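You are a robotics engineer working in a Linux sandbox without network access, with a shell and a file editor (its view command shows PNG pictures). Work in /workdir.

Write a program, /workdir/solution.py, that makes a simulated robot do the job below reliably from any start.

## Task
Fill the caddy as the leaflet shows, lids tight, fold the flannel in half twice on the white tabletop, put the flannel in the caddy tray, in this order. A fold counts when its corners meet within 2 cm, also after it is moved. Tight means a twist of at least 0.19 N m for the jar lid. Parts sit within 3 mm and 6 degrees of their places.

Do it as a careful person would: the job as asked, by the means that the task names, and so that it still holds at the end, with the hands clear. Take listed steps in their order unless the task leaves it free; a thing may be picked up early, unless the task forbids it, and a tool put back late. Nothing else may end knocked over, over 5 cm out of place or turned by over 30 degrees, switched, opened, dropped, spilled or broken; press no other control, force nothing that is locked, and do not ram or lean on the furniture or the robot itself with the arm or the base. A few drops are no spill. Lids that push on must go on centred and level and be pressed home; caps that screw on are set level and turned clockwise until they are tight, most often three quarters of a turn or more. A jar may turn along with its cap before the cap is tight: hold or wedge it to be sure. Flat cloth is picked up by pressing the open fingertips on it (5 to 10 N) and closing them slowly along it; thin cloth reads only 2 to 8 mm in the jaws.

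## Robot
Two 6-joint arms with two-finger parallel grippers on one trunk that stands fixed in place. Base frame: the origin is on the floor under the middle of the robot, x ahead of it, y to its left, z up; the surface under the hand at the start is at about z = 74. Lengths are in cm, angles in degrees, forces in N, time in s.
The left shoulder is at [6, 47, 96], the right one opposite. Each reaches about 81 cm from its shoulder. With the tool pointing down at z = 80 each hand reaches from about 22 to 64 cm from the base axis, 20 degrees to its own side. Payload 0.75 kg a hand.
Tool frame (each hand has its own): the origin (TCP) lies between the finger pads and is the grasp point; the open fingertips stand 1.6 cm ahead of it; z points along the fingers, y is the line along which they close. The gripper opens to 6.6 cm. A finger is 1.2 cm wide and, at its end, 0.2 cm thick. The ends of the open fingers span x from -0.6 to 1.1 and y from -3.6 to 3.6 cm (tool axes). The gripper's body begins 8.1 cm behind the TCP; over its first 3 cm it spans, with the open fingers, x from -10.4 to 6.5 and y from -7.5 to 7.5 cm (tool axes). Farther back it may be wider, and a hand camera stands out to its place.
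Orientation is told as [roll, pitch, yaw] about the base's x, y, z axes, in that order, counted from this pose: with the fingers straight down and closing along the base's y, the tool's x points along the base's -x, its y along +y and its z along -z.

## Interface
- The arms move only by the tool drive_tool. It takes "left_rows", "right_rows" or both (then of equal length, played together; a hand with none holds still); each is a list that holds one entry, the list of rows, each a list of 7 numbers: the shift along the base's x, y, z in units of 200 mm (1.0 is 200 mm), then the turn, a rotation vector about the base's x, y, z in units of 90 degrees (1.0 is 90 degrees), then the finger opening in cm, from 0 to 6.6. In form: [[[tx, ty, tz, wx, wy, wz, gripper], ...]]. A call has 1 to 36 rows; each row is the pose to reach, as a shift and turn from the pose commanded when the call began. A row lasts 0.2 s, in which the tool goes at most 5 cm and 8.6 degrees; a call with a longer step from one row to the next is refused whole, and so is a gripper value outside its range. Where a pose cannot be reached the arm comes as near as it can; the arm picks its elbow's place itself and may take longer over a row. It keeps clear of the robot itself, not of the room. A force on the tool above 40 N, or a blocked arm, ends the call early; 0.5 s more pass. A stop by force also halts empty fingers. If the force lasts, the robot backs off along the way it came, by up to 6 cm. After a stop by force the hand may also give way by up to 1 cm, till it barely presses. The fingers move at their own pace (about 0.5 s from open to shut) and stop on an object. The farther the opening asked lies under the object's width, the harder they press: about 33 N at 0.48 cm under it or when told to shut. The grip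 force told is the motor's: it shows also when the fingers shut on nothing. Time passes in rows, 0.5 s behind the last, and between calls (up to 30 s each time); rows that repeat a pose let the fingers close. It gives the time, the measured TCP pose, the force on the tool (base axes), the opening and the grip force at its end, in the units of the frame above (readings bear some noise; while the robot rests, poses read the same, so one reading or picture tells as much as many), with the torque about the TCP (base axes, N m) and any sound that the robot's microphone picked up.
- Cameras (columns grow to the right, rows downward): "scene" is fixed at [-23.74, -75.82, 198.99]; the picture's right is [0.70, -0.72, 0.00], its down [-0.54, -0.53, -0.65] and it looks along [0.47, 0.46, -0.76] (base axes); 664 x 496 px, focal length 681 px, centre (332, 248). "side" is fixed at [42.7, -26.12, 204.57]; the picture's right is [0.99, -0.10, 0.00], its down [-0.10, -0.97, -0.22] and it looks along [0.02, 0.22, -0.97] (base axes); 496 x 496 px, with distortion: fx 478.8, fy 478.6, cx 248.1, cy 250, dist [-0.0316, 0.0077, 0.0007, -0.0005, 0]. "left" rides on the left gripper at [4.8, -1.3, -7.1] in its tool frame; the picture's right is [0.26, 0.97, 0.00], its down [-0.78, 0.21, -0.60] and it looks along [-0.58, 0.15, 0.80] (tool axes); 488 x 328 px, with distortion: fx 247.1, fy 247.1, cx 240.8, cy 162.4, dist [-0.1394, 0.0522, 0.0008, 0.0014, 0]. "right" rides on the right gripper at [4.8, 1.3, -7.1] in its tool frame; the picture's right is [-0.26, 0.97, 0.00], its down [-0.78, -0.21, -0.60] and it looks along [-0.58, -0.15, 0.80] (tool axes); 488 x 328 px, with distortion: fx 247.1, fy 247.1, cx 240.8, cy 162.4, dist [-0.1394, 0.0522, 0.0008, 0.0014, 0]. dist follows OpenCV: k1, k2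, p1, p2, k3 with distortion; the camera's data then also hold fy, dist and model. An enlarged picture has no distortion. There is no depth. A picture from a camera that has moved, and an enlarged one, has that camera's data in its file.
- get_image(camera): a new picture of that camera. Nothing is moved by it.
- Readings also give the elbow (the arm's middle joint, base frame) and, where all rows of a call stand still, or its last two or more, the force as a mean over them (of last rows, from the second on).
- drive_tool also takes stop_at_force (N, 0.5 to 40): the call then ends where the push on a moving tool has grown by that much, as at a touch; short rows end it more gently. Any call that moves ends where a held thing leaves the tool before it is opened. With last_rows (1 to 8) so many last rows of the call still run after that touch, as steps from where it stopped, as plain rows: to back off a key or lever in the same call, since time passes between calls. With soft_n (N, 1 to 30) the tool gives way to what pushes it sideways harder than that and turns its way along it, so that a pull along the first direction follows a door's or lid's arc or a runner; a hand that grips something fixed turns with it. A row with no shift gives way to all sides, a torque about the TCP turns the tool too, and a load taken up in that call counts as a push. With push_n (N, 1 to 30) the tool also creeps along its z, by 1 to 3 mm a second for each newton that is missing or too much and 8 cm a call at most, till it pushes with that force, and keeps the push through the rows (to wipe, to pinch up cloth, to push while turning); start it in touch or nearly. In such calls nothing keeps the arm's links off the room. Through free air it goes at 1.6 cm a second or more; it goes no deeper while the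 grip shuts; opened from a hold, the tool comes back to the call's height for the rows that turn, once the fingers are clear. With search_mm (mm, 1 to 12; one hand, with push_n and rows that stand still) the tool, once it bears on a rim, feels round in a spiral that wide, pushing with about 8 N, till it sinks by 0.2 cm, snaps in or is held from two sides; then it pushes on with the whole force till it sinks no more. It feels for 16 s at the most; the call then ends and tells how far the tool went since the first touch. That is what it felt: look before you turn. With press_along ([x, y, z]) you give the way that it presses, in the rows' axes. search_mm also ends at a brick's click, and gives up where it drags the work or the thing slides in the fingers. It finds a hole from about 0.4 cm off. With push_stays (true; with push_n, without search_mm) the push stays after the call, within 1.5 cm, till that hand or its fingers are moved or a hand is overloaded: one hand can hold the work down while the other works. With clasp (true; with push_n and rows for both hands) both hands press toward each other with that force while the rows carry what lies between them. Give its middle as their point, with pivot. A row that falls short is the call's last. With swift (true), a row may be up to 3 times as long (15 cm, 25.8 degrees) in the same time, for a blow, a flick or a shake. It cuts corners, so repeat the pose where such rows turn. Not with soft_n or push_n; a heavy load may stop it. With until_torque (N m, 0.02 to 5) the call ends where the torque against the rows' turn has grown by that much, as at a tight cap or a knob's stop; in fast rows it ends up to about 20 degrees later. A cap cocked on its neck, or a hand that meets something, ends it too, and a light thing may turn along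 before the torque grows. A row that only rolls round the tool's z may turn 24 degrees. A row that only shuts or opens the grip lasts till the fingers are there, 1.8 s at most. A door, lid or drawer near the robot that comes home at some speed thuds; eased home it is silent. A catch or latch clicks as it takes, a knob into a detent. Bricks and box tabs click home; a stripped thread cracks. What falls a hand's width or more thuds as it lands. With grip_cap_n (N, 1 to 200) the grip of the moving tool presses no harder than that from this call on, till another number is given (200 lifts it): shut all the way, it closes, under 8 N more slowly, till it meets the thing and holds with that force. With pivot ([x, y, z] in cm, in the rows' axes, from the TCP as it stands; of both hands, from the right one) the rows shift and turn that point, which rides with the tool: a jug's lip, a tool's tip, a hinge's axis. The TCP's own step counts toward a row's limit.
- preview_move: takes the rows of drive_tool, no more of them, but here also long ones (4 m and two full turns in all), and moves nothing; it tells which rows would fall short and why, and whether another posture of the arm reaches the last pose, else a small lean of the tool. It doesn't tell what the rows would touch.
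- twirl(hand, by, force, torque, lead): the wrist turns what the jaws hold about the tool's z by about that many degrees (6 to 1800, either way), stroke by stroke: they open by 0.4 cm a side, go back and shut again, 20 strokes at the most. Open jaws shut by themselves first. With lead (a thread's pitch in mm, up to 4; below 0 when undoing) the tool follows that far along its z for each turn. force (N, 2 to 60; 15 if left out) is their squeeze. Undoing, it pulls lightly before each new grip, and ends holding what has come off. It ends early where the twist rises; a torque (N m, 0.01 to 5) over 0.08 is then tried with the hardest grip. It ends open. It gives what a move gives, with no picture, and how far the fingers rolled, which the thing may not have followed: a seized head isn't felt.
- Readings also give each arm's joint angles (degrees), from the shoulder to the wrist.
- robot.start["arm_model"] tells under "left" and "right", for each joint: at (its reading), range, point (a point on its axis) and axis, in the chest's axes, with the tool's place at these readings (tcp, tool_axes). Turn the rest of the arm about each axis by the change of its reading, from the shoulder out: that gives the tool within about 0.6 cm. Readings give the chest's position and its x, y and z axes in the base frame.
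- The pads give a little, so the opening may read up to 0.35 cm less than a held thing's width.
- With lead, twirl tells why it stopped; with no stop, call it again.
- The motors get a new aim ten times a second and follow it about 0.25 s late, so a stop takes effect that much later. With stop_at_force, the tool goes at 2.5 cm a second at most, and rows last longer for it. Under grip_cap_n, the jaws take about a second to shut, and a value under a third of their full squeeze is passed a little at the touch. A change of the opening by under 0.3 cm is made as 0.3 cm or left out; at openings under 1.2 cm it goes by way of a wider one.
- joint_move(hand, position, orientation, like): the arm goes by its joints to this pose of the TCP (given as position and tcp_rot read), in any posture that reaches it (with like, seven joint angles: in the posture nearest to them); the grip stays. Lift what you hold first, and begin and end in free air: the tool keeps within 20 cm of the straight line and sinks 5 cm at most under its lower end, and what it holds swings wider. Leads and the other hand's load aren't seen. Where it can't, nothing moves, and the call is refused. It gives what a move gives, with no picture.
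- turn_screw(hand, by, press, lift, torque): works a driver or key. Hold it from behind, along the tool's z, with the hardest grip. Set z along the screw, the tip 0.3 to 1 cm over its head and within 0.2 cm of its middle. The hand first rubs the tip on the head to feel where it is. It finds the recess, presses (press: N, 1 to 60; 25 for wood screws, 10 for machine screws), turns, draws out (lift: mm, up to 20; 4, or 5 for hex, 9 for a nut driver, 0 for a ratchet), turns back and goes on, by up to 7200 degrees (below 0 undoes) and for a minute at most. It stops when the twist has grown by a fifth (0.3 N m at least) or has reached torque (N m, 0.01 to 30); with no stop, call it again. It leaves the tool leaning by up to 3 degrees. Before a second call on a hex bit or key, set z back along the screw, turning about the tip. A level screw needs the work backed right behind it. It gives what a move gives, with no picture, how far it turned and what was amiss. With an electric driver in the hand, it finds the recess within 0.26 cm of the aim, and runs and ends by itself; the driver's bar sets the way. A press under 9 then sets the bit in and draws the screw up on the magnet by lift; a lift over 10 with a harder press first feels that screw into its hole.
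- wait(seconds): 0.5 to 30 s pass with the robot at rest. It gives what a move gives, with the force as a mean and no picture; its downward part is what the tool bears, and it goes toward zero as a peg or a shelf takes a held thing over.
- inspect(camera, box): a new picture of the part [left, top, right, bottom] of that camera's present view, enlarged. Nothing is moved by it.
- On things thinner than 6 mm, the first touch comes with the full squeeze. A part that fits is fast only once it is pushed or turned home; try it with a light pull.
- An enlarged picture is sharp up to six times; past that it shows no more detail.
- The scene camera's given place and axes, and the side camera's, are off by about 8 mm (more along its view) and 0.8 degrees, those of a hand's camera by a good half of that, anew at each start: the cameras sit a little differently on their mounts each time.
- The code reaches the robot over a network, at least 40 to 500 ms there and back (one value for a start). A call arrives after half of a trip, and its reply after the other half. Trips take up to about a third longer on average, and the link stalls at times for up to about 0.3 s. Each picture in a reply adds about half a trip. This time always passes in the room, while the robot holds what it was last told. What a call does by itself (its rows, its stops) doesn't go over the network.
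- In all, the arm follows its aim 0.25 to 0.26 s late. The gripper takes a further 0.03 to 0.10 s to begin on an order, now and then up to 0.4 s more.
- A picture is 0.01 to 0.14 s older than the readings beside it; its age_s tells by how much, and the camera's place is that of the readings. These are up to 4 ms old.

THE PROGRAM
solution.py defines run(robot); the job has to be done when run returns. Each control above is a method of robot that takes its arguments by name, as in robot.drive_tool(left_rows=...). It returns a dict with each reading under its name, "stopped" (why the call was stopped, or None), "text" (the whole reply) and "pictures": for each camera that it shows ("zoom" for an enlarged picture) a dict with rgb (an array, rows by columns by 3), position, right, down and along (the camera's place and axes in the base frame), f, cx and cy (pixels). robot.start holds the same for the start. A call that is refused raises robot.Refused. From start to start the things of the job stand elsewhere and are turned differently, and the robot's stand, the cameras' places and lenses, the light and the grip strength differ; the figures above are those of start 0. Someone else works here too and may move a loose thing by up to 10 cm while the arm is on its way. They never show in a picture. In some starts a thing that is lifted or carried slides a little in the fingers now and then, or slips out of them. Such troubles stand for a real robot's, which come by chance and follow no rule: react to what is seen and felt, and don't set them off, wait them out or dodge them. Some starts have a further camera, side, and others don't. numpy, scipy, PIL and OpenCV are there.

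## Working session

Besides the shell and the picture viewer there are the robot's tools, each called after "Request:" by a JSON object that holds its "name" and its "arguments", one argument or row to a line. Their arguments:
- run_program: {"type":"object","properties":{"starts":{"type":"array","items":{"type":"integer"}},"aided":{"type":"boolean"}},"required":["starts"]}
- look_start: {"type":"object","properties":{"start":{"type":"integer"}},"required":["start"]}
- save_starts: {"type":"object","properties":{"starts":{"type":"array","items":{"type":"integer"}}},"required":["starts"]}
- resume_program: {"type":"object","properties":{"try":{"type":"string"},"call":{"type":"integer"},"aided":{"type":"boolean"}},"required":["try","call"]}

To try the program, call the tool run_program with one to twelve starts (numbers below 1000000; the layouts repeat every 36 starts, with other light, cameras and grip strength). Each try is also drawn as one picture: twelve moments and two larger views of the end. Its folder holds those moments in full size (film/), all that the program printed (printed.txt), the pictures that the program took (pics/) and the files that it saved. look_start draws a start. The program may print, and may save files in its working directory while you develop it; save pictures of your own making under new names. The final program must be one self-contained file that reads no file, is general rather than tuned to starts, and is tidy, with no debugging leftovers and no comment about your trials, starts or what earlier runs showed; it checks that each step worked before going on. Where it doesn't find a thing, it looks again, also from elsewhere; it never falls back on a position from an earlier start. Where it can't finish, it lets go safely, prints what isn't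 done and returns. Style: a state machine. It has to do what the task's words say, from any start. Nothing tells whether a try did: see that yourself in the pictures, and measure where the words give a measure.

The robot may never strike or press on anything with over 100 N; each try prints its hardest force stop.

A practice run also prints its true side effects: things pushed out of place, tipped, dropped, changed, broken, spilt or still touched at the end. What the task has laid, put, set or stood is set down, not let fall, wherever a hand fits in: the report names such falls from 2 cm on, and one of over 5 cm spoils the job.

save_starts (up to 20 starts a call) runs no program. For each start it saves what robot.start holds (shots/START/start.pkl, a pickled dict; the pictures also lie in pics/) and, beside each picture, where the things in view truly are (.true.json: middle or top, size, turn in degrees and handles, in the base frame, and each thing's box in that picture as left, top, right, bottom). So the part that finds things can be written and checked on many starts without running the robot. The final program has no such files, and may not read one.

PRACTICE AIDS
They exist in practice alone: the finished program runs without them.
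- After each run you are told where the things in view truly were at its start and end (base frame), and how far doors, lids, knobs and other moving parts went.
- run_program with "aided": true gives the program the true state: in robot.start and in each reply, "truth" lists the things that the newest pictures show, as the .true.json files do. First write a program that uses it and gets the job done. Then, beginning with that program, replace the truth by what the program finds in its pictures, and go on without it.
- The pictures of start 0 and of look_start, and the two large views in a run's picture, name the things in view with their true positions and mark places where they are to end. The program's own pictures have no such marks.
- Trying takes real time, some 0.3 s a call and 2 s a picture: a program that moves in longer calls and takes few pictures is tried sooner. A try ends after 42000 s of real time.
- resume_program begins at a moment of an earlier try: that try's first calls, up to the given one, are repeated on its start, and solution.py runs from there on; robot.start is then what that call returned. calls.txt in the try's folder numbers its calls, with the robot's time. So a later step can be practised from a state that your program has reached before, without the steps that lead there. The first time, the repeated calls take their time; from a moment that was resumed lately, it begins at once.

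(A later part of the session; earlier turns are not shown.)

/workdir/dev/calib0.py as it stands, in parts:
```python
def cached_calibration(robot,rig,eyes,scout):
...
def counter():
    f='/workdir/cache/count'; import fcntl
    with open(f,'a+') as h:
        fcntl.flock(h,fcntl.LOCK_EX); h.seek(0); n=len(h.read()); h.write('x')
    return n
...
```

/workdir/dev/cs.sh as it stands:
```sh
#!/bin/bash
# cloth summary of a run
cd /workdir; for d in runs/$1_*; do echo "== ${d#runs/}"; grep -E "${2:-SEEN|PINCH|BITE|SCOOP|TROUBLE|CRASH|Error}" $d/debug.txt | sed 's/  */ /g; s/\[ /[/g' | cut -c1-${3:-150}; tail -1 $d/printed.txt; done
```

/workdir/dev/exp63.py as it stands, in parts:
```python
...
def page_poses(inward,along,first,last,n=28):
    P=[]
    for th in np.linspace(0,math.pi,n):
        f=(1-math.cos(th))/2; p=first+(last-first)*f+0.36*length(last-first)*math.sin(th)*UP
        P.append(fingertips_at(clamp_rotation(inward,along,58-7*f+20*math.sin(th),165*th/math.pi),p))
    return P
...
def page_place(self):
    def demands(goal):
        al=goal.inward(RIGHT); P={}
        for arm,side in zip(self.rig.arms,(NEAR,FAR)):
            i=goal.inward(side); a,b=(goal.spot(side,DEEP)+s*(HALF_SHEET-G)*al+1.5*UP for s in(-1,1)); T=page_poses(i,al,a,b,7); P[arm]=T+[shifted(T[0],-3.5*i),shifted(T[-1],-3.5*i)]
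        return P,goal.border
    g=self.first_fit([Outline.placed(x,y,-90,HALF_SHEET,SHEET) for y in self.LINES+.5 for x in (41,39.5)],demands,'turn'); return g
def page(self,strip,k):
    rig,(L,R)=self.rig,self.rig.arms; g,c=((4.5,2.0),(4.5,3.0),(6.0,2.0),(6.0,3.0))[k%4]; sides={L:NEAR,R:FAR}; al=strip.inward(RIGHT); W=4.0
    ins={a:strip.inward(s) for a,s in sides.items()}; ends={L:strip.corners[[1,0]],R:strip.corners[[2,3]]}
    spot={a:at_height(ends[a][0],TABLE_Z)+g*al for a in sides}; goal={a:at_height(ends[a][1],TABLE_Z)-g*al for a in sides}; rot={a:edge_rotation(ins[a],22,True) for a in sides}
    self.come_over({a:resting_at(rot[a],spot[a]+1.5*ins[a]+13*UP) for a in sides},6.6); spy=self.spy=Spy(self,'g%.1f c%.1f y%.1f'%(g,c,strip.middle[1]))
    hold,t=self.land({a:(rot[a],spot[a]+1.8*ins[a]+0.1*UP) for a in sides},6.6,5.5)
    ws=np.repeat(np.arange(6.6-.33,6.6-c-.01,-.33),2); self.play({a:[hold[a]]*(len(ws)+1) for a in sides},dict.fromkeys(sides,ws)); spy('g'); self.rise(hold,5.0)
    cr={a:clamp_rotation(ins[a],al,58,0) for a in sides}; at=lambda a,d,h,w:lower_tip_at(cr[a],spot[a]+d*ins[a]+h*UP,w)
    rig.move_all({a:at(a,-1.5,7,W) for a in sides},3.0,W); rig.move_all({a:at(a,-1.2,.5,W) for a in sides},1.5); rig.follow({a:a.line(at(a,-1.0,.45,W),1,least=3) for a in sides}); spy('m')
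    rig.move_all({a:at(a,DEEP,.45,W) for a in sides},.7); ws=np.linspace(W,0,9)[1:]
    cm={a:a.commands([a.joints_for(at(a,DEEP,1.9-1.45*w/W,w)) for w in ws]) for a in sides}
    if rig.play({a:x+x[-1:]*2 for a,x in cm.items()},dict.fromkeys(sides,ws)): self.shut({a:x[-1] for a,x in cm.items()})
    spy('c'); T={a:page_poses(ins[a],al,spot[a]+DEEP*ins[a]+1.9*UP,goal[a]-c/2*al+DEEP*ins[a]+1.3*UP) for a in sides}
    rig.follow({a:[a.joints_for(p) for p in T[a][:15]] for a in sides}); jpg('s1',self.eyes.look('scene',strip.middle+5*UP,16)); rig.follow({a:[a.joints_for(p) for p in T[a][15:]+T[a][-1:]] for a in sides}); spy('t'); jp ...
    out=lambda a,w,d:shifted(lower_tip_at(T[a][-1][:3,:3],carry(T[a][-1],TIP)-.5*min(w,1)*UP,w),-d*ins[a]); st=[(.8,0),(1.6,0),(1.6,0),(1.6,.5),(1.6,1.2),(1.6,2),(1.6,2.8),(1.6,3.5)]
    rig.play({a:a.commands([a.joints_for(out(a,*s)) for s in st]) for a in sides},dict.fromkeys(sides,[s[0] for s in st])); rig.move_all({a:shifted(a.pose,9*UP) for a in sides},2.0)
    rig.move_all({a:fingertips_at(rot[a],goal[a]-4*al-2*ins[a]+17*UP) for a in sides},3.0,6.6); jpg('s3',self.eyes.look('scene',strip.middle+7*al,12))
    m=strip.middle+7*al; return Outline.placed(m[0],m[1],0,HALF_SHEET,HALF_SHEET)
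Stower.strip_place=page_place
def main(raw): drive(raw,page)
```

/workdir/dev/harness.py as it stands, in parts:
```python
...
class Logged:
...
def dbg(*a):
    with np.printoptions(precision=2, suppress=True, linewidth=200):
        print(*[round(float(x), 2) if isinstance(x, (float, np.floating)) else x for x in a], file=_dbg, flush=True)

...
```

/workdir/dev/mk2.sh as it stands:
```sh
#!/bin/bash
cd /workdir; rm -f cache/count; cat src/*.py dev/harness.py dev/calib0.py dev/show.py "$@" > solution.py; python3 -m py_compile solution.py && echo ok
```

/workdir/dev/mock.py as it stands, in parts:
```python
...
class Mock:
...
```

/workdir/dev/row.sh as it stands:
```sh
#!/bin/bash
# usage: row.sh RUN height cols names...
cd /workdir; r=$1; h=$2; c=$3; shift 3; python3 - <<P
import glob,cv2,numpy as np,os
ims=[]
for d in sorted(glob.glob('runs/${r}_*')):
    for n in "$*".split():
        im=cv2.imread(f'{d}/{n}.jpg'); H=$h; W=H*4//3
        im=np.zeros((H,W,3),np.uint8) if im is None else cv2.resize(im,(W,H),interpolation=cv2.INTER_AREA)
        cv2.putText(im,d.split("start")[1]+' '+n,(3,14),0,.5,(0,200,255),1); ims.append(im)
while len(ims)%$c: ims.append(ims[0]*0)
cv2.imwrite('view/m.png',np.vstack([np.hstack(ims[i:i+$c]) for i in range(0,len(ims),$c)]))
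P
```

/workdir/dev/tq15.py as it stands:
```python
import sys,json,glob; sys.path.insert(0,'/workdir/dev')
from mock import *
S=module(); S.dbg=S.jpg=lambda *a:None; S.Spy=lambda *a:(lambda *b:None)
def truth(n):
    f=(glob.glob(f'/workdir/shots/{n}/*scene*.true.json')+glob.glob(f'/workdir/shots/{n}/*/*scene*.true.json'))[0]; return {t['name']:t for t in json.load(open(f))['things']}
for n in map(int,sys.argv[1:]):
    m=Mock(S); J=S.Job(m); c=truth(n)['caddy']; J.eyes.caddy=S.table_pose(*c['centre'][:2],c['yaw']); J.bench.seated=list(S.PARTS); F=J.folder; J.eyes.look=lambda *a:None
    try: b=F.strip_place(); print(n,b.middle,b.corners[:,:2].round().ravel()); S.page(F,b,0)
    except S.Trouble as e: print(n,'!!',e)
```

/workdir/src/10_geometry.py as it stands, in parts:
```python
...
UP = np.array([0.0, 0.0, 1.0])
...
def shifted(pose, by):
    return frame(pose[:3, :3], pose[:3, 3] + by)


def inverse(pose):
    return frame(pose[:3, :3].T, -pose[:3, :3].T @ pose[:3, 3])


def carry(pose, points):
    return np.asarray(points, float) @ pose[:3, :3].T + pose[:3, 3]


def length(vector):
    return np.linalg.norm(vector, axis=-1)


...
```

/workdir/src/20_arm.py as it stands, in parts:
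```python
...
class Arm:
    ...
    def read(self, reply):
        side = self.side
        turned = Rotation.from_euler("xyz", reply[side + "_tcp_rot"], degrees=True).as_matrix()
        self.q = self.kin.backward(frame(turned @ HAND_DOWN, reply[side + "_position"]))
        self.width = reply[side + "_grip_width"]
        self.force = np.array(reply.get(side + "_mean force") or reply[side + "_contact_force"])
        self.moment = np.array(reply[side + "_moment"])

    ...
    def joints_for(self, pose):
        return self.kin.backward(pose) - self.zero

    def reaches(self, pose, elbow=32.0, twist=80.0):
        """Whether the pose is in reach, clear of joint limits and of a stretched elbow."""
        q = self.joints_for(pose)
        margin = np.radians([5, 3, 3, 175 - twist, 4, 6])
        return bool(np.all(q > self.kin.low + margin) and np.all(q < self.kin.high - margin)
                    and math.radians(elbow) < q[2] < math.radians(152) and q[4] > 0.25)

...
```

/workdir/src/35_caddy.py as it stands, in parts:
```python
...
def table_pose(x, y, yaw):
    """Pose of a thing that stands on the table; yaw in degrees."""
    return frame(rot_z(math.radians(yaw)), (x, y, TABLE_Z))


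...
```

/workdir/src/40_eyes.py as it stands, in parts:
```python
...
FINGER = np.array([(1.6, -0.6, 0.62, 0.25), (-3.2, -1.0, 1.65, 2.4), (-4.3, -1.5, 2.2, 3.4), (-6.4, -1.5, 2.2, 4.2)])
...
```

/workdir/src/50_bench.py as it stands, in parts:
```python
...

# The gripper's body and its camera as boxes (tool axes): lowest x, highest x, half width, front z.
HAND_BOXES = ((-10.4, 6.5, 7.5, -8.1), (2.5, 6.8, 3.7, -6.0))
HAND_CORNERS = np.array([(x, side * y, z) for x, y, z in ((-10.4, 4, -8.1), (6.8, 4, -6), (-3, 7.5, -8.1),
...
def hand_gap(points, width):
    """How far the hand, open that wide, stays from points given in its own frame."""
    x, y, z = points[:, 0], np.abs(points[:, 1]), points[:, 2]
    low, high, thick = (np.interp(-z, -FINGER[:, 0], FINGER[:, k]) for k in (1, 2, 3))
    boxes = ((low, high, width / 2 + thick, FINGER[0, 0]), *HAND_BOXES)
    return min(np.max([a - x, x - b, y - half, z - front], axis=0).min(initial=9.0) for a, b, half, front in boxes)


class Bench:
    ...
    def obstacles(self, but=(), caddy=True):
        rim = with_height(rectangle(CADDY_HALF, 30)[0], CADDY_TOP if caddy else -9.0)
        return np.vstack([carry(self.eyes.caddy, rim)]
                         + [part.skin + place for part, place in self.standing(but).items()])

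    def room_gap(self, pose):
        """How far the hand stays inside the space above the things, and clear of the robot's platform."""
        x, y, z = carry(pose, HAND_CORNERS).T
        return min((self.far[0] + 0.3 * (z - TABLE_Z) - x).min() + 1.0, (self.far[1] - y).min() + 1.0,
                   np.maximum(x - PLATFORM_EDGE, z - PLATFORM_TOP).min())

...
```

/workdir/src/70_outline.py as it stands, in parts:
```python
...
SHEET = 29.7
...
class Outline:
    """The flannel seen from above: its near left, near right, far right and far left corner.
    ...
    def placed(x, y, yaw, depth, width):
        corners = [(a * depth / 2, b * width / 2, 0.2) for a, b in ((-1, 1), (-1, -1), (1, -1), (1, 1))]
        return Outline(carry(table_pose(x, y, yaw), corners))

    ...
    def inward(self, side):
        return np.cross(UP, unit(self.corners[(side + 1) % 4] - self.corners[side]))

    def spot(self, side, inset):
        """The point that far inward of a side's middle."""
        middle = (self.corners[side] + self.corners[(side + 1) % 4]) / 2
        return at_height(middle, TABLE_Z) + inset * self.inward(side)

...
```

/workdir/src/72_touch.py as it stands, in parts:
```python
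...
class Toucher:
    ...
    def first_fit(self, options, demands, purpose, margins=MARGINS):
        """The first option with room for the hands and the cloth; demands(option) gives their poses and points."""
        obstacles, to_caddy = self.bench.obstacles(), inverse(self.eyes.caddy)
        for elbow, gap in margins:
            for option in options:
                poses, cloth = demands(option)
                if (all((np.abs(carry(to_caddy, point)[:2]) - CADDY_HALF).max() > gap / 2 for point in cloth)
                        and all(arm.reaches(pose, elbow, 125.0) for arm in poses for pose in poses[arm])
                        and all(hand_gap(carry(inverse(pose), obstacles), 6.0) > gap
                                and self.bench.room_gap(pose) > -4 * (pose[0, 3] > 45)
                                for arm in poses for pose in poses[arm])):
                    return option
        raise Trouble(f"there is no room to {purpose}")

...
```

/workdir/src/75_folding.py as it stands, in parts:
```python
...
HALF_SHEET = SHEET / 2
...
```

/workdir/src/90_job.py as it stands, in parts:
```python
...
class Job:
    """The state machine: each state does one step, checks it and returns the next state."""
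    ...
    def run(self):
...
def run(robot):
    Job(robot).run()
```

```bash
cd /workdir; cat > /tmp/d.py <<'E'
exec(open('/workdir/dev/tq15.py').read().split('for n in map')[0])
n=33; m=Mock(S); J=S.Job(m); c=truth(n)['caddy']; J.eyes.caddy=S.table_pose(*c['centre'][:2],c['yaw']); J.bench.seated=list(S.PARTS); F=J.folder; ob=J.bench.obstacles()
for y in (6,10):
  goal=S.Outline.placed(41,y,-90,14.85,29.7); al=goal.inward(S.RIGHT); print(al,goal.corners[:,:2].round().ravel())
  for arm,side in zip(J.rig.arms,(S.NEAR,S.FAR)):
    i=goal.inward(side); a,b=(goal.spot(side,2)+s*10.35*al+1.5*S.UP for s in(-1,1)); T=S.page_poses(i,al,a,b,5)
    for p in T: print(arm.side,p[:3,3].round(),np.degrees(arm.joints_for(p)).round(),arm.reaches(p,30,125),round(S.hand_gap(S.carry(S.inverse(p),ob),6),1),round(J.bench.room_gap(p),1))
E
python3 /tmp/d.py | head -12
```

```text
[ 1.  0. -0.] [56. 13. 26. 13. 26. -1. 56. -1.]
left [31. 13. 76.] [ -35.   38.  129. -117.   51.   76.] True 9.0 6.3
left [34. 13. 81.] [ -29.   37.  126. -112.   64.   32.] True 9.0 8.4
left [41. 13. 83.] [ -23.   40.  112. -103.   66.  -21.] True 9.0 13.1
left [48. 13. 81.] [-21.  46.  93. -89.  59. -79.] True 9.0 5.5
left [51. 13. 77.] [ -23.   52.   81.  -71.   50. -137.] True 9.0 1.4
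right [31. -1. 76.] [ 50.  43. 110. 122.  40. -64.] True 0.4 6.4
right [34. -1. 81.] [ 44.  42. 109. 123.  53. -24.] True -2.2 8.4
right [41. -1. 83.] [ 37.  46.  96. 111.  55.  29.] True -0.6 13.1
right [48. -1. 81.] [33. 54. 76. 91. 50. 90.] True -0.3 5.5
right [51. -1. 77.] [ 34.  62.  60.  64.  45. 156.] True 0.9 1.4
[ 1.  0. -0.] [56. 17. 26. 17. 26.  3. 56.  3.]
```

```bash
cd /workdir; sed -i 's/for y in (6,10)/for y in (10,13)/; s/    for p in T:/    for p in T+[S.shifted(T[0],-3.5*i),S.shifted(T[-1],-3.5*i)]:/' /tmp/d.py; python3 /tmp/d.py | grep right; grep -n "def obstacles" -A14 src/50_bench.py
```

```text
right [31.  3. 76.] [ 53.  46. 102. 121.  36. -58.] True 2.5 6.4
right [34.  3. 81.] [ 48.  45. 102. 124.  49. -20.] True -1.2 8.4
right [41.  3. 83.] [ 41.  49.  89. 112.  51.  32.] True 0.4 13.1
right [48.  3. 81.] [37. 58. 68. 89. 47. 97.] True 0.8 5.5
right [51.  3. 77.] [ 38.  68.  47.  59.  46. 166.] False 2.9 1.4
right [31. -0. 76.] [ 50.  44. 109. 122.  40. -63.] True 0.7 6.4
right [51. -0. 77.] [ 35.  63.  58.  64.  45. 158.] True 1.2 1.4
right [31.  6. 76.] [ 56.  49.  96. 119.  33. -53.] True 4.1 6.4
right [34.  6. 81.] [ 51.  47.  96. 124.  46. -17.] True -0.5 8.4
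right [41.  6. 83.] [ 44.  52.  83. 112.  48.  36.] True 1.2 13.1
right [48.  6. 81.] [ 39.  61.  60.  87.  45. 103.] True 1.7 5.5
right [51.  6. 77.] [ 40.  74.  33.  53.  48. 176.] False 4.3 1.4
right [31.  3. 76.] [ 53.  46. 103. 121.  37. -59.] True 2.3 6.4
right [51.  3. 77.] [ 37.  67.  49.  60.  46. 165.] True 2.6 1.4
50:    def obstacles(self, but=(), caddy=True):
51-        rim = with_height(rectangle(CADDY_HALF, 30)[0], CADDY_TOP if caddy else -9.0)
52-        return np.vstack([carry(self.eyes.caddy, rim)]
53-                         + [part.skin + place for part, place in self.standing(but).items()])
54-
55-    def room_gap(self, pose):
56-        """How far the hand stays inside the space above the things, and clear of the robot's platform."""
57-        x, y, z = carry(pose, HAND_CORNERS).T
58-        return min((self.far[0] + 0.3 * (z - TABLE_Z) - x).min() + 1.0, (self.far[1] - y).min() + 1.0,
59-                   np.maximum(x - PLATFORM_EDGE, z - PLATFORM_TOP).min())
60-
61-    def chart(self, view):
62-        """Enter what a picture shows of the tabletop, where it shows it best."""
63-        uv = view.project(self.grid)
64-        sight = self.grid - view.eye
```

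```bash
cd /workdir; ls runs/079_start105/film/ | head -20; python3 - <<'E'
import cv2,glob,numpy as np
f=sorted(glob.glob('/workdir/runs/079_start105/film/*.png')); print(cv2.imread(f[0]).shape)
im=cv2.imread('/workdir/start0/pics/000_scene.png'); print(im.shape)
cv2.imwrite('/workdir/view/m.png',cv2.resize(im[60:400,150:560],None,fx=2.2,fy=2.2,interpolation=cv2.INTER_CUBIC))
E
```

```text
00_0s.png
01_16s.png
02_32s.png
03_48s.png
04_73s.png
05_90s.png
06_113s.png
07_131s.png
08_161s.png
09_201s.png
10_227s.png
11_268s.png
(400, 640, 3)
(496, 664, 3)
```

View /workdir/view/m.png

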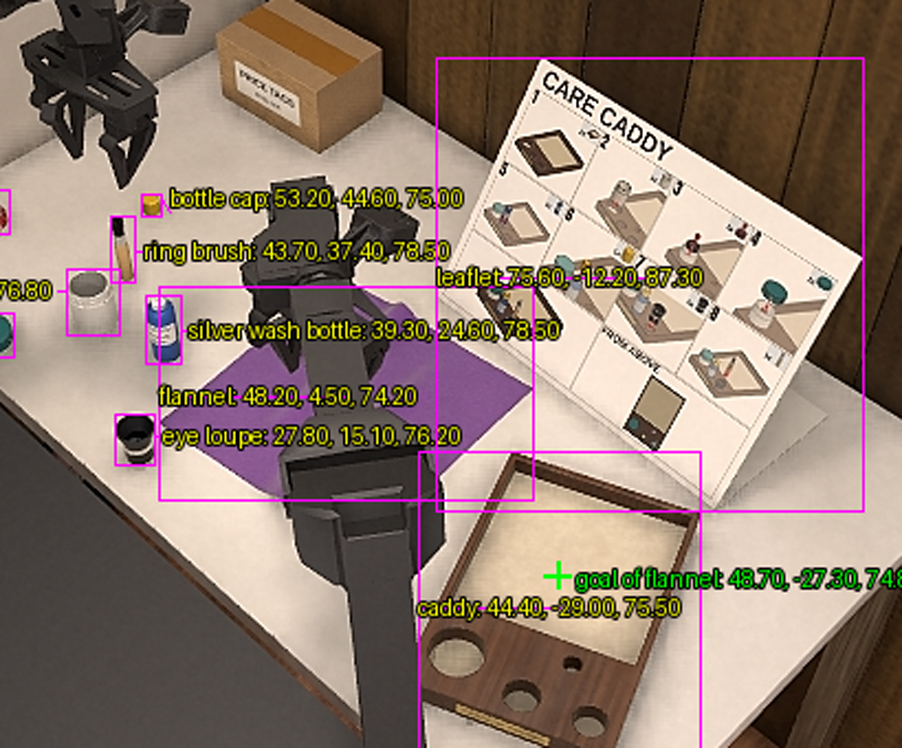

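```bash
cd /workdir; python3 - <<'E'
import re
p='src/50_bench.py'; s=open(p).read()
s=s.replace('''# The gripper's body and its camera as boxes (tool axes): lowest x, highest x, half width, front z.
HAND_BOXES = ((-10.4, 6.5, 7.5, -8.1), (2.5, 6.8, 3.7, -6.0))''','''# The gripper's rail, bracket and camera as boxes (tool axes): lowest x, highest x, half width, front z.
HAND_BOXES = ((-4.0, 4.0, 7.5, -8.1), (-10.4, 6.5, 4.0, -8.1), (2.5, 6.8, 3.7, -6.0))''')
open(p,'w').write(s)
p='dev/exp63.py'; s=open(p).read()
s=s.replace("0.36*length(last-first)*math.sin(th)*UP","0.45*length(last-first)*math.sin(th)*UP").replace("58-7*f+20*math.sin(th),165*th/math.pi","58-7*f+14*math.sin(th),155*th/math.pi")
s=s.replace("Outline.placed(x,y,-90,HALF_SHEET,SHEET) for y in self.LINES+.5 for x in (41,39.5)","Outline.placed(x,y,w,HALF_SHEET,SHEET) for y in self.LINES+.5 for x,w in ((41,-90),(39.5,-90),(39.5,-100),(39.5,-80))")
open(p,'w').write(s)
E
dev/mk2.sh dev/f2.py dev/exp63.py; sed -i 's/print(n,b.middle,b.corners\[:,:2\].round().ravel())/print(n,S.table_values(b.pose).round(1),end="; ")/' dev/tq15.py; python3 dev/tq15.py $(seq 0 35) 2>&1 | grep -v "^HANDS\|^REACH" | cut -c1-1500 | tail -20
```

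```text
ok
9 !! there is no room to turn
10 !! there is no room to turn
11 !! there is no room to turn
12 !! there is no room to turn
13 !! there is no room to turn
14 !! there is no room to turn
15 !! there is no room to turn
16 [ 41.    8.5 -90. ]; 17 [ 41.    9.5 -90. ]; 18 [ 41.    9.5 -90. ]; 19 !! there is no room to turn
20 [ 41.    7.5 -90. ]; 21 !! there is no room to turn
22 !! there is no room to turn
23 !! there is no room to turn
24 !! there is no room to turn
25 [ 41.    9.5 -90. ]; 26 [ 41.    9.5 -90. ]; 27 !! there is no room to turn
28 !! there is no room to turn
29 !! there is no room to turn
30 !! there is no room to turn
31 !! there is no room to turn
32 !! there is no room to turn
33 [ 41.    7.5 -90. ]; 34 !! there is no room to turn
35 !! there is no room to turn
```

```bash
cd /workdir; cat > /tmp/d.py <<'E'
exec(open('/workdir/dev/tq15.py').read().split('for n in map')[0])
for n in (24,27,12):
 m=Mock(S); J=S.Job(m); c=truth(n)['caddy']; J.eyes.caddy=S.table_pose(*c['centre'][:2],c['yaw']); J.bench.seated=list(S.PARTS); F=J.folder; ob=J.bench.obstacles(); arm=J.rig.right; print(n,c['centre'],c['yaw'])
 for x,y,w in ((40,8,-90),(40,12,-90),(40,16,-90),(40,14,-105)):
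    goal=S.Outline.placed(x,y,w,14.85,29.7); al=goal.inward(S.RIGHT); side=S.FAR
    i=goal.inward(side); a,b=(goal.spot(side,2)+s*10.35*al+1.5*S.UP for s in(-1,1)); T=S.page_poses(i,al,a,b,7); T=[S.shifted(T[0],-3.5*i)]+T+[S.shifted(T[-1],-3.5*i)]
    Q=np.degrees([arm.joints_for(p) for p in T]); print(' ',y,w,'gap',[round(float(S.hand_gap(S.carry(S.inverse(p),ob),6)),1) for p in T],'elb %.0f q4 %.0f q5 %.0f q6 %.0f'%(Q[:,2].min(),Q[:,3].max(),Q[:,4].min(),Q[:,5].max()))
E
python3 /tmp/d.py
```

```text
24 [41.0, -18.3, 75.5] -94.0
  8 -90 gap [-4.0, -4.0, -2.6, -0.3, 2.0, 2.4, 1.6, -0.7, -1.8] elb 58 q4 125 q5 38 q6 149
  12 -90 gap [-4.0, -3.6, -1.7, 0.5, 1.3, 1.2, 0.3, 0.1, -0.5] elb 44 q4 124 q5 34 q6 160
  16 -90 gap [-3.6, -1.9, -0.6, 1.5, 2.5, 2.7, 1.7, 2.0, 0.2] elb 11 q4 122 q5 30 q6 180
  14 -105 gap [-0.6, 0.9, -0.5, -0.8, -0.4, 1.0, 0.6, 0.1, -1.0] elb 67 q4 163 q5 22 q6 153
27 [35.3, -31.3, 75.5] 180.0
  8 -90 gap [-2.5, -0.8, -1.1, -0.1, 1.0, 1.4, 1.4, 0.9, -0.6] elb 58 q4 125 q5 38 q6 149
  12 -90 gap [-0.8, -0.3, 0.4, 0.8, 2.4, 2.8, 3.0, 2.8, 1.1] elb 44 q4 124 q5 34 q6 160
  16 -90 gap [-0.3, 0.3, 2.0, 1.7, 2.7, 3.2, 4.6, 4.8, 3.0] elb 11 q4 122 q5 30 q6 180
  14 -105 gap [2.2, 2.9, 3.2, 1.6, 0.3, 0.4, 1.0, 2.0, 0.0] elb 67 q4 163 q5 22 q6 153
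12 [37.1, -28.0, 75.5] 7.0
  8 -90 gap [-1.9, -0.2, 1.1, 1.0, 1.8, 1.6, 0.2, 0.3, -0.2] elb 58 q4 125 q5 38 q6 149
  12 -90 gap [0.1, 1.8, 2.4, 2.1, 3.0, 3.3, 1.8, 2.3, 0.6] elb 44 q4 124 q5 34 q6 160
  16 -90 gap [2.0, 3.8, 3.6, 3.1, 4.3, 4.9, 3.5, 4.2, 2.4] elb 11 q4 122 q5 30 q6 180
  14 -105 gap [2.5, 4.1, 3.6, 3.3, 4.7, 2.9, 2.2, 2.1, 0.3] elb 67 q4 163 q5 22 q6 153
```

```bash
cd /workdir; python3 - <<'E'
p='src/50_bench.py'; s=open(p).read()
s=s.replace('''# The gripper's rail, bracket and camera as boxes (tool axes): lowest x, highest x, half width, front z.
HAND_BOXES = ((-4.0, 4.0, 7.5, -8.1), (-10.4, 6.5, 4.0, -8.1), (2.5, 6.8, 3.7, -6.0))''','''# The gripper's rail, bracket, camera and wrist as boxes (tool axes): lowest and highest x, half width, back and front z.
HAND_BOXES = ((-3.5, 3.5, 7.5, -12.0, -8.1), (-10.4, 0.0, 3.5, -14.0, -8.1), (2.5, 6.8, 3.7, -11.0, -6.0),
              (-4.0, 4.0, 4.0, -24.0, -8.1))''')
s=s.replace('''    boxes = ((low, high, width / 2 + thick, FINGER[0, 0]), *HAND_BOXES)
    return min(np.max([a - x, x - b, y - half, z - front], axis=0).min(initial=9.0) for a, b, half, front in boxes)''','''    boxes = ((low, high, width / 2 + thick, -8.1, FINGER[0, 0]), *HAND_BOXES)
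    return min(np.max([a - x, x - b, y - half, back - z, z - front], axis=0).min(initial=9.0)
               for a, b, half, back, front in boxes)''')
open(p,'w').write(s)
E
grep -n "HAND_BOXES" src/*.py; dev/mk2.sh dev/f2.py dev/exp63.py; python3 /tmp/d.py;  python3 dev/tq15.py $(seq 0 35) 2>&1 | grep -v "^HANDS\|^REACH" | sed 's/there is no room to turn//' | tr '\n' ' ' | sed 's/  */ /g'
```

```text
src/50_bench.py:9:HAND_BOXES = ((-3.5, 3.5, 7.5, -12.0, -8.1), (-10.4, 0.0, 3.5, -14.0, -8.1), (2.5, 6.8, 3.7, -11.0, -6.0),
src/50_bench.py:20:    boxes = ((low, high, width / 2 + thick, -8.1, FINGER[0, 0]), *HAND_BOXES)
ok
24 [41.0, -18.3, 75.5] -94.0
  8 -90 gap [-2.9, -2.6, -1.9, -0.2, 2.3, 2.4, 1.6, -0.2, -1.8] elb 58 q4 125 q5 38 q6 149
  12 -90 gap [-2.4, -1.2, -0.4, 0.5, 1.6, 1.2, 0.3, 0.4, -0.5] elb 44 q4 124 q5 34 q6 160
  16 -90 gap [-0.8, 1.6, 1.8, 2.0, 2.8, 2.7, 1.9, 2.3, 0.7] elb 11 q4 122 q5 30 q6 180
  14 -105 gap [-0.1, 2.1, 0.8, 0.3, 0.1, 1.0, 0.7, 0.1, -0.5] elb 67 q4 163 q5 22 q6 153
27 [35.3, -31.3, 75.5] 180.0
  8 -90 gap [-0.4, -0.1, 0.6, 1.0, 2.2, 2.1, 2.1, 2.6, 0.5] elb 58 q4 125 q5 38 q6 149
  12 -90 gap [-0.0, 1.6, 1.4, 2.1, 4.0, 5.0, 3.7, 4.5, 2.9] elb 44 q4 124 q5 34 q6 160
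  16 -90 gap [1.9, 3.7, 2.5, 3.2, 5.4, 6.7, 5.8, 6.4, 4.6] elb 11 q4 122 q5 30 q6 180
  14 -105 gap [5.8, 7.2, 6.0, 6.0, 6.0, 4.3, 3.9, 5.2, 2.8] elb 67 q4 163 q5 22 q6 153
12 [37.1, -28.0, 75.5] 7.0
  8 -90 gap [-1.9, 0.8, 1.4, 1.2, 1.8, 1.6, 0.4, 0.6, -0.2] elb 58 q4 125 q5 38 q6 149
  12 -90 gap [1.2, 3.9, 2.7, 2.2, 3.1, 3.3, 2.0, 2.6, 0.9] elb 44 q4 124 q5 34 q6 160
  16 -90 gap [4.3, 7.0, 4.0, 3.8, 4.3, 4.9, 3.5, 4.5, 2.9] elb 11 q4 122 q5 30 q6 180
  14 -105 gap [4.7, 6.3, 3.9, 3.9, 4.8, 2.9, 2.6, 2.3, 0.4] elb 67 q4 163 q5 22 q6 153
0 [ 41. 9.5 -90. ]; 1 [ 41. 8.5 -90. ]; 2 !! 3 [ 41. 9.5 -90. ]; 4 [ 41. 9.5 -90. ]; 5 !! 6 !! 7 [ 41. 9.5 -90. ]; 8 !! 9 [ 41. 9.5 -90. ]; 10 !! 11 [ 41. 7.5 -90. ]; 12 !! 13 [ 41. 9.5 -90. ]; 14 !! 15 [ 41. 9.5 -90. ]; 16 [ 41. 5.5 -90. ]; 17 [ 41. 8.5 -90. ]; 18 [ 41. 9.5 -90. ]; 19 !! 20 [ 41. 6.5 -90. ]; 21 !! 22 !! 23 !! 24 !! 25 [ 41. 8.5 -90. ]; 26 [ 41. 6.5 -90. ]; 27 !! 28 [ 41. 9.5 -90. ]; 29 !! 30 [ 41. 9.5 -90. ]; 31 !! 32 !! 33 [ 41. 7.5 -90. ]; 34 !! 35 !! 
```

```bash
cd /workdir; sed -i 's/arm.reaches(pose, elbow, 125.0)/arm.reaches(pose, elbow, 135.0)/' src/72_touch.py; dev/mk2.sh dev/f2.py dev/exp63.py; python3 dev/tq15.py 33 2>&1 | tail
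```

```text
ok
33 [ 41.    7.5 -90. ]; 
```

Request:
{"name": "run_program", "arguments": {
  "starts": [33,105,141,177],
  "aided": true
}}

```text
start 33: the program ran to its end; ended at 145 s after 71 calls; force stops 1, the hardest at 57 N; side effects: soak jar is still touched; picture: runs/082_start33/film.png
truly, at the start (base frame, cm): caddy middle [46.9, -31.0, 75.5], turned 70.0 degrees; soaking jar middle [32.6, 28.0, 76.8], turned -9.0 degrees; ring sieve middle [32.9, 40.0, 76.3], turned 20.0 degrees; silver wash bottle middle [48.6, 54.4, 78.5], turned 135.0 degrees; eye loupe middle [44.2, 34.2, 76.2], turned -122.0 degrees; ring brush middle [26.3, 32.2, 78.5], turned -59.0 degrees; jar lid middle [54.0, 41.6, 74.7], turned 42.0 degrees; bottle cap middle [50.0, 23.3, 75.0], turned -127.0 degrees; flannel middle [47.0, 6.3, 74.2], its own corners [[30.8, 19.1, 74.1], [33.7, -9.3, 74.3], [63.2, -6.6, 74.1], [60.5, 21.9, 74.1]], 97% lying open; white tabletop top [56.2, 7.5, 74.0], turned -90.0 degrees; caddy tray top [42.6, -29.5, 74.8], turned 70.0 degrees
truly, at the end (base frame, cm): caddy middle [46.9, -31.0, 75.5], turned 70.0 degrees; soaking jar middle [33.1, 27.2, 76.9], turned -6.0 degrees; ring sieve middle [32.9, 40.0, 76.3], turned 20.0 degrees; silver wash bottle middle [48.6, 54.4, 78.5], turned 135.0 degrees; eye loupe middle [44.2, 34.2, 76.2], turned -122.0 degrees; ring brush middle [26.3, 32.2, 78.5], turned -59.0 degrees; jar lid middle [54.0, 41.6, 74.7], turned 42.0 degrees; bottle cap middle [50.0, 23.3, 75.0], turned -127.0 degrees; flannel middle [40.4, 7.5, 74.2], its own corners [[55.3, 1.0, 74.1], [25.7, 0.4, 74.1], [25.8, 0.2, 74.2], [55.4, 0.6, 74.2]], 51% lying open; white tabletop top [56.2, 7.5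, 74.0], turned -90.0 degrees; caddy tray top [42.6, -29.5, 74.8], turned 70.0 degrees
fold_twice: stopped in row 5 (left hand): the force on the tool passed its limit at 57 N (the readings are from after the stop); the commanded pose is now the measured one

start 105: the program ran to its end; ended at 156 s after 77 calls; force stops 1, the hardest at 48 N; side effects: soak jar is still touched; picture: runs/082_start105/film.png
truly, at the start (base frame, cm): caddy middle [46.9, -31.1, 75.5], turned 70.0 degrees; soaking jar middle [32.6, 27.9, 76.8], turned -9.0 degrees; ring sieve middle [32.9, 40.0, 76.3], turned 20.0 degrees; silver wash bottle middle [48.6, 54.3, 78.5], turned 135.0 degrees; eye loupe middle [44.2, 34.2, 76.2], turned -122.0 degrees; ring brush middle [26.3, 32.2, 78.5], turned -59.0 degrees; jar lid middle [54.0, 41.6, 74.7], turned 42.0 degrees; bottle cap middle [50.0, 23.3, 75.0], turned -127.0 degrees; flannel middle [47.0, 6.3, 74.2], its own corners [[30.8, 19.1, 74.1], [33.6, -9.3, 74.3], [63.2, -6.6, 74.1], [60.5, 21.9, 74.1]], 97% lying open; white tabletop top [56.2, 7.5, 74.0], turned -90.0 degrees; caddy tray top [42.6, -29.5, 74.8], turned 70.0 degrees
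truly, at the end (base frame, cm): caddy middle [46.9, -31.1, 75.5], turned 70.0 degrees; soaking jar middle [32.8, 27.3, 77.0], turned -6.0 degrees; ring sieve middle [32.9, 40.0, 76.3], turned 20.0 degrees; silver wash bottle middle [48.6, 54.3, 78.5], turned 135.0 degrees; eye loupe middle [44.2, 34.2, 76.2], turned -122.0 degrees; ring brush middle [26.3, 32.2, 78.5], turned -59.0 degrees; jar lid middle [54.0, 41.6, 74.7], turned 42.0 degrees; bottle cap middle [50.0, 23.3, 75.0], turned -127.0 degrees; flannel middle [39.9, 7.3, 74.3], its own corners [[54.4, 0.2, 74.1], [25.3, 0.7, 74.1], [25.3, 0.4, 74.3], [54.6, -0.2, 74.3]], 50% lying open; white tabletop top [56.2, 7.5, 74.0], turned -90.0 degrees; caddy tray top [42.6, -29.5, 74.8], turned 70.0 degrees
fold_twice: stopped in row 5 (left hand): the force on the tool passed its limit at 48 N (the readings are from after the stop); the commanded pose is now the measured one

start 141: the program ran to its end; ended at 170 s after 77 calls; force stops 1, the hardest at 55 N; side effects: soak jar is still touched; picture: runs/082_start141/film.png
truly, at the start (base frame, cm): caddy middle [46.9, -31.1, 75.5], turned 70.0 degrees; soaking jar middle [32.6, 27.9, 76.8], turned -9.0 degrees; ring sieve middle [32.9, 40.0, 76.3], turned 20.0 degrees; silver wash bottle middle [48.6, 54.3, 78.5], turned 135.0 degrees; eye loupe middle [44.2, 34.2, 76.2], turned -122.0 degrees; ring brush middle [26.3, 32.2, 78.5], turned -59.0 degrees; jar lid middle [54.0, 41.6, 74.7], turned 42.0 degrees; bottle cap middle [50.0, 23.3, 75.0], turned -127.0 degrees; flannel middle [47.0, 6.3, 74.2], its own corners [[30.8, 19.1, 74.1], [33.6, -9.3, 74.3], [63.2, -6.6, 74.1], [60.5, 21.9, 74.1]], 97% lying open; white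 tabletop top [56.2, 7.5, 74.0], turned -90.0 degrees; caddy tray top [42.6, -29.5, 74.8], turned 70.0 degrees
truly, at the end (base frame, cm): caddy middle [46.9, -31.1, 75.5], turned 70.0 degrees; soaking jar middle [33.2, 27.4, 76.8], turned -8.0 degrees; ring sieve middle [32.9, 40.0, 76.3], turned 20.0 degrees; silver wash bottle middle [48.6, 54.3, 78.5], turned 135.0 degrees; eye loupe middle [44.2, 34.2, 76.2], turned -122.0 degrees; ring brush middle [26.3, 32.2, 78.5], turned -59.0 degrees; jar lid middle [54.0, 41.6, 74.7], turned 42.0 degrees; bottle cap middle [50.0, 23.3, 75.0], turned -127.0 degrees; flannel middle [40.3, 8.7, 74.2], its own corners [[55.0, 1.9, 74.1], [25.6, 1.9, 74.1], [25.7, 1.6, 74.2], [55.1, 1.6, 74.3]], 52% lying open; white tabletop top [56.2, 7.5, 74.0], turned -90.0 degrees; caddy tray top [42.6, -29.5, 74.8], turned 70.0 degrees; leaflet middle [77.1, -5.0, 87.3], turned -91.0 degrees
fold_twice: stopped in row 6 (left hand): the force on the tool passed its limit at 55 N (the readings are from after the stop); the commanded pose is now the measured one

start 177: the program ran to its end; ended at 168 s after 93 calls; force stops 1, the hardest at 40 N; side effects: soak jar is still touched; picture: runs/082_start177/film.png
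truly, at the start (base frame, cm): caddy middle [46.9, -31.1, 75.5], turned 70.0 degrees; soaking jar middle [32.6, 27.9, 76.8], turned -9.0 degrees; ring sieve middle [32.9, 40.0, 76.3], turned 20.0 degrees; silver wash bottle middle [48.6, 54.3, 78.5], turned 135.0 degrees; eye loupe middle [44.2, 34.2, 76.2], turned -122.0 degrees; ring brush middle [26.3, 32.2, 78.5], turned -59.0 degrees; jar lid middle [54.0, 41.6, 74.7], turned 42.0 degrees; bottle cap middle [50.0, 23.3, 75.0], turned -127.0 degrees; flannel middle [47.0, 6.3, 74.2], its own corners [[30.8, 19.1, 74.1], [33.6, -9.3, 74.3], [63.2, -6.6, 74.1], [60.5, 21.9, 74.1]], 97% lying open; white tabletop top [56.2, 7.5, 74.0], turned -90.0 degrees; caddy tray top [42.6, -29.5, 74.8], turned 70.0 degrees
truly, at the end (base frame, cm): caddy middle [46.9, -31.1, 75.5], turned 70.0 degrees; soaking jar middle [32.3, 28.1, 76.8], turned -9.0 degrees; ring sieve middle [32.9, 40.0, 76.3], turned 20.0 degrees; silver wash bottle middle [48.6, 54.3, 78.5], turned 135.0 degrees; eye loupe middle [44.2, 34.2, 76.2], turned -122.0 degrees; ring brush middle [26.3, 32.2, 78.5], turned -59.0 degrees; jar lid middle [54.0, 41.6, 74.7], turned 42.0 degrees; bottle cap middle [50.0, 23.3, 75.0], turned -127.0 degrees; flannel middle [40.0, 8.7, 74.3], its own corners [[54.7, 2.2, 74.1], [25.9, 1.6, 74.1], [26.1, 1.3, 74.2], [54.8, 1.9, 74.2]], 50% lying open; white tabletop top [56.2, 7.5, 74.0], turned -90.0 degrees; caddy tray top [42.6, -29.5, 74.8], turned 70.0 degrees; leaflet middle [77.1, -5.0, 87.3], turned -91.0 degrees
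fold_twice: stopped in row 4 (left hand): the force on the tool passed its limit at 40 N (the readings are from after the stop); the commanded pose is now the measured one
```

```bash
cd /workdir; dev/cs.sh 082 'F2|TROUBLE|CRASH|Error' 420; dev/row.sh 082 200 6 b1 b2 b3 s1 s2 s3
```

```text
== 082_start105
F2 g4.5 c3.0 y7.5 d 0.25 | g 3.47/3.67 u[1.7 1.7 -1.5 -1.5] at -10.1 | END 29.31 x[-14.6 -14.6 14.7 14.5] y[0.1 0.4 -0.5 -0.1]
TROUBLE 74 fold_twice stopped in row 5 (left hand): the force on the tool passed its limit at 48 N (the readings are from after the stop); the commanded pose is now the measured one [(array([31.37, 15.76, 82.17]), 4.06), (array([30.69, -1.65, 79.75]), 3.98)]
fold_twice: stopped in row 5 (left hand): the force on the tool passed its limit at 48 N (the readings are from after the stop); the commanded pose is now the measured one
== 082_start141
F2 g6.0 c2.0 y8.6 d 0.15 | g 4.60/4.51 u[1.6 1.5 -0.8 -0.8] at -8.4 | END 29.50 x[-14.7 -14.8 14.8 14.6] y[-0.1 0.1 -0.1 0.1]
TROUBLE 74 fold_twice stopped in row 6 (left hand): the force on the tool passed its limit at 55 N (the readings are from after the stop); the commanded pose is now the measured one [(array([33.2 , 17.39, 81.49]), 4.0), (array([31.91, -0.43, 78.95]), 3.96)]
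fold_twice: stopped in row 6 (left hand): the force on the tool passed its limit at 55 N (the readings are from after the stop); the commanded pose is now the measured one
== 082_start177
F2 g6.0 c3.0 y8.9 d 0.20 | g 3.55/3.51 u[2.0 2.0 -1.2 -1.3] at -8.8 | END 28.90 x[-14.3 -14.5 14.4 14.3] y[-0.4 -0.1 0.1 0.5]
TROUBLE 90 fold_twice stopped in row 4 (left hand): the force on the tool passed its limit at 40 N (the readings are from after the stop); the commanded pose is now the measured one [(array([32.2 , 18.04, 81.06]), 4.01), (array([32.24, -0.31, 80.45]), 3.99)]
fold_twice: stopped in row 4 (left hand): the force on the tool passed its limit at 40 N (the readings are from after the stop); the commanded pose is now the measured one
== 082_start33
F2 g4.5 c2.0 y7.6 d 0.15 | g 4.52/4.58 u[1.5 1.5 -0.8 -0.8] at -10.0 | END 29.70 x[-14.7 -14.8 14.8 14.8] y[-0.3 -0.1 0.1 0.5]
TROUBLE 68 fold_twice stopped in row 5 (left hand): the force on the tool passed its limit at 57 N (the readings are from after the stop); the commanded pose is now the measured one [(array([31.74, 16.08, 82.1 ]), 4.0), (array([30.82, -1.46, 79.52]), 3.96)]
fold_twice: stopped in row 5 (left hand): the force on the tool passed its limit at 57 N (the readings are from after the stop); the commanded pose is now the measured one[ WARN:0@0.011] global loadsave.cpp:275 findDecoder imread_('runs/082_start105/b2.jpg'): can't open/read file: check file path/integrity
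[ WARN:0@0.011] global loadsave.cpp:275 findDecoder imread_('runs/082_start105/b3.jpg'): can't open/read file: check file path/integrity
[ WARN:0@0.011] global loadsave.cpp:275 findDecoder imread_('runs/082_start105/s1.jpg'): can't open/read file: check file path/integrity
[ WARN:0@0.011] global loadsave.cpp:275 findDecoder imread_('runs/082_start105/s2.jpg'): can't open/read file: check file path/integrity
[ WARN:0@0.011] global loadsave.cpp:275 findDecoder imread_('runs/082_start105/s3.jpg'): can't open/read file: check file path/integrity
[ WARN:0@0.013] global loadsave.cpp:275 findDecoder imread_('runs/082_start141/b2.jpg'): can't open/read file: check file path/integrity
[ WARN:0@0.013] global loadsave.cpp:275 findDecoder imread_('runs/082_start141/b3.jpg'): can't open/read file: check file path/integrity
[ WARN:0@0.013] global loadsave.cpp:275 findDecoder imread_('runs/082_start141/s1.jpg'): can't open/read file: check file path/integrity
[ WARN:0@0.013] global loadsave.cpp:275 findDecoder imread_('runs/082_start141/s2.jpg'): can't open/read file: check file path/integrity
[ WARN:0@0.013] global loadsave.cpp:275 findDecoder imread_('runs/082_start141/s3.jpg'): can't open/read file: check file path/integrity
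[ WARN:0@0.014] global loadsave.cpp:275 findDecoder imread_('runs/082_start177/b2.jpg'): can't open/read file: check file path/integrity
[ WARN:0@0.014] global loadsave.cpp:275 findDecoder imread_('runs/082_start177/b3.jpg'): can't open/read file: check file path/integrity
[ WARN:0@0.014] global loadsave.cpp:275 findDecoder imread_('runs/082_start177/s1.jpg'): can't open/read file: check file path/integrity
[ WARN:0@0.014] global loadsave.cpp:275 findDecoder imread_('runs/082_start177/s2.jpg'): can't open/read file: check file path/integrity
[ WARN:0@0.014] global loadsave.cpp:275 findDecoder imread_('runs/082_start177/s3.jpg'): can't open/read file: check file path/integrity
[ WARN:0@0.016] global loadsave.cpp:275 findDecoder imread_('runs/082_start33/b2.jpg'): can't open/read file: check file path/integrity
[ WARN:0@0.016] global loadsave.cpp:275 findDecoder imread_('runs/082_start33/b3.jpg'): can't open/read file: check file path/integrity
[ WARN:0@0.016] global loadsave.cpp:275 findDecoder imread_('runs/082_start33/s1.jpg'): can't open/read file: check file path/integrity
[ WARN:0@0.016] global loadsave.cpp:275 findDecoder imread_('runs/082_start33/s2.jpg'): can't open/read file: check file path/integrity
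[ WARN:0@0.016] global loadsave.cpp:275 findDecoder imread_('runs/082_start33/s3.jpg'): can't open/read file: check file path/integrity
```

View /workdir/view/m.png

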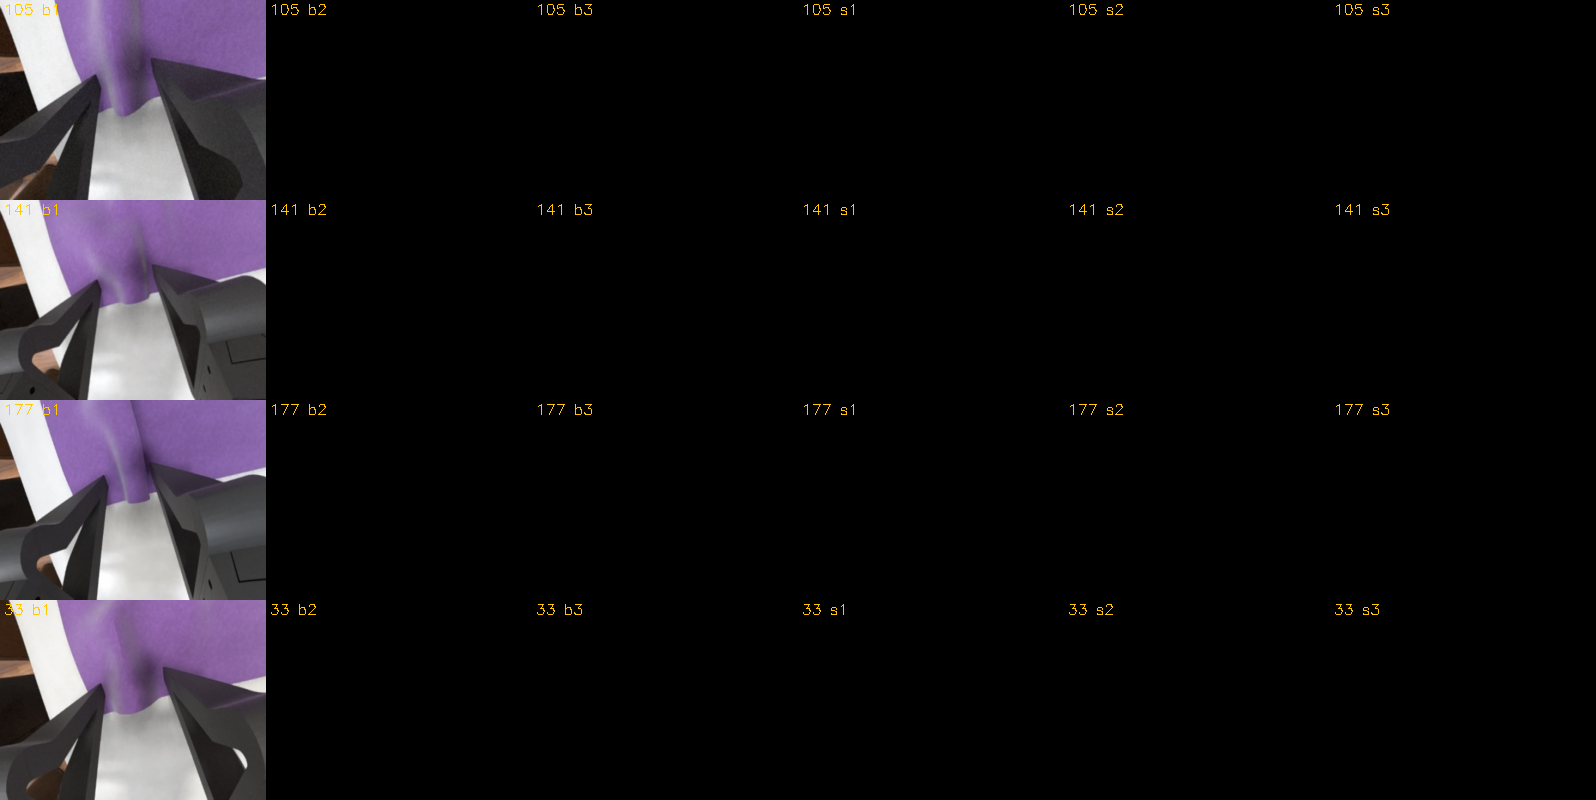

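```bash
cd /workdir
sed -i 's/im=cv2.imread(f.{d}\/{n}.jpg.);/im=cv2.imread(f"{d}\/{n}.jpg") if os.path.exists(f"{d}\/{n}.jpg") else None;/' dev/row.sh
cat >> dev/f2.py <<'E'
def drive_all(raw,fold):
    robot=Logged(raw); job=Job(robot); cached_calibration(robot,job.rig,job.eyes,job.scout); job.calibrated=True; F=job.folder; k=counter()
    def fs(strip):
        job.TRIES=0; dbg('AT',robot.n); _pk.dump((strip.corners,job.eyes.caddy),open('strip.pk','wb'))
        try: return fold(F,strip,k)
        finally:
            if hasattr(F,'spy'): F.spy('end',False)
    F.fold_strip=fs; job.stow=lambda:None; job.give_up=lambda:None; job.run()
E
sed -i 's/((4.5,2.0),(4.5,3.0),(6.0,2.0),(6.0,3.0))\[k%4\]/((4.5,3.3),(4.5,4.0),(6.0,3.3),(6.0,4.0))[k%4]/; s/drive(raw,page)/drive_all(raw,page)/' dev/exp63.py; dev/mk2.sh dev/f2.py dev/exp63.py
```

```text
ok
```

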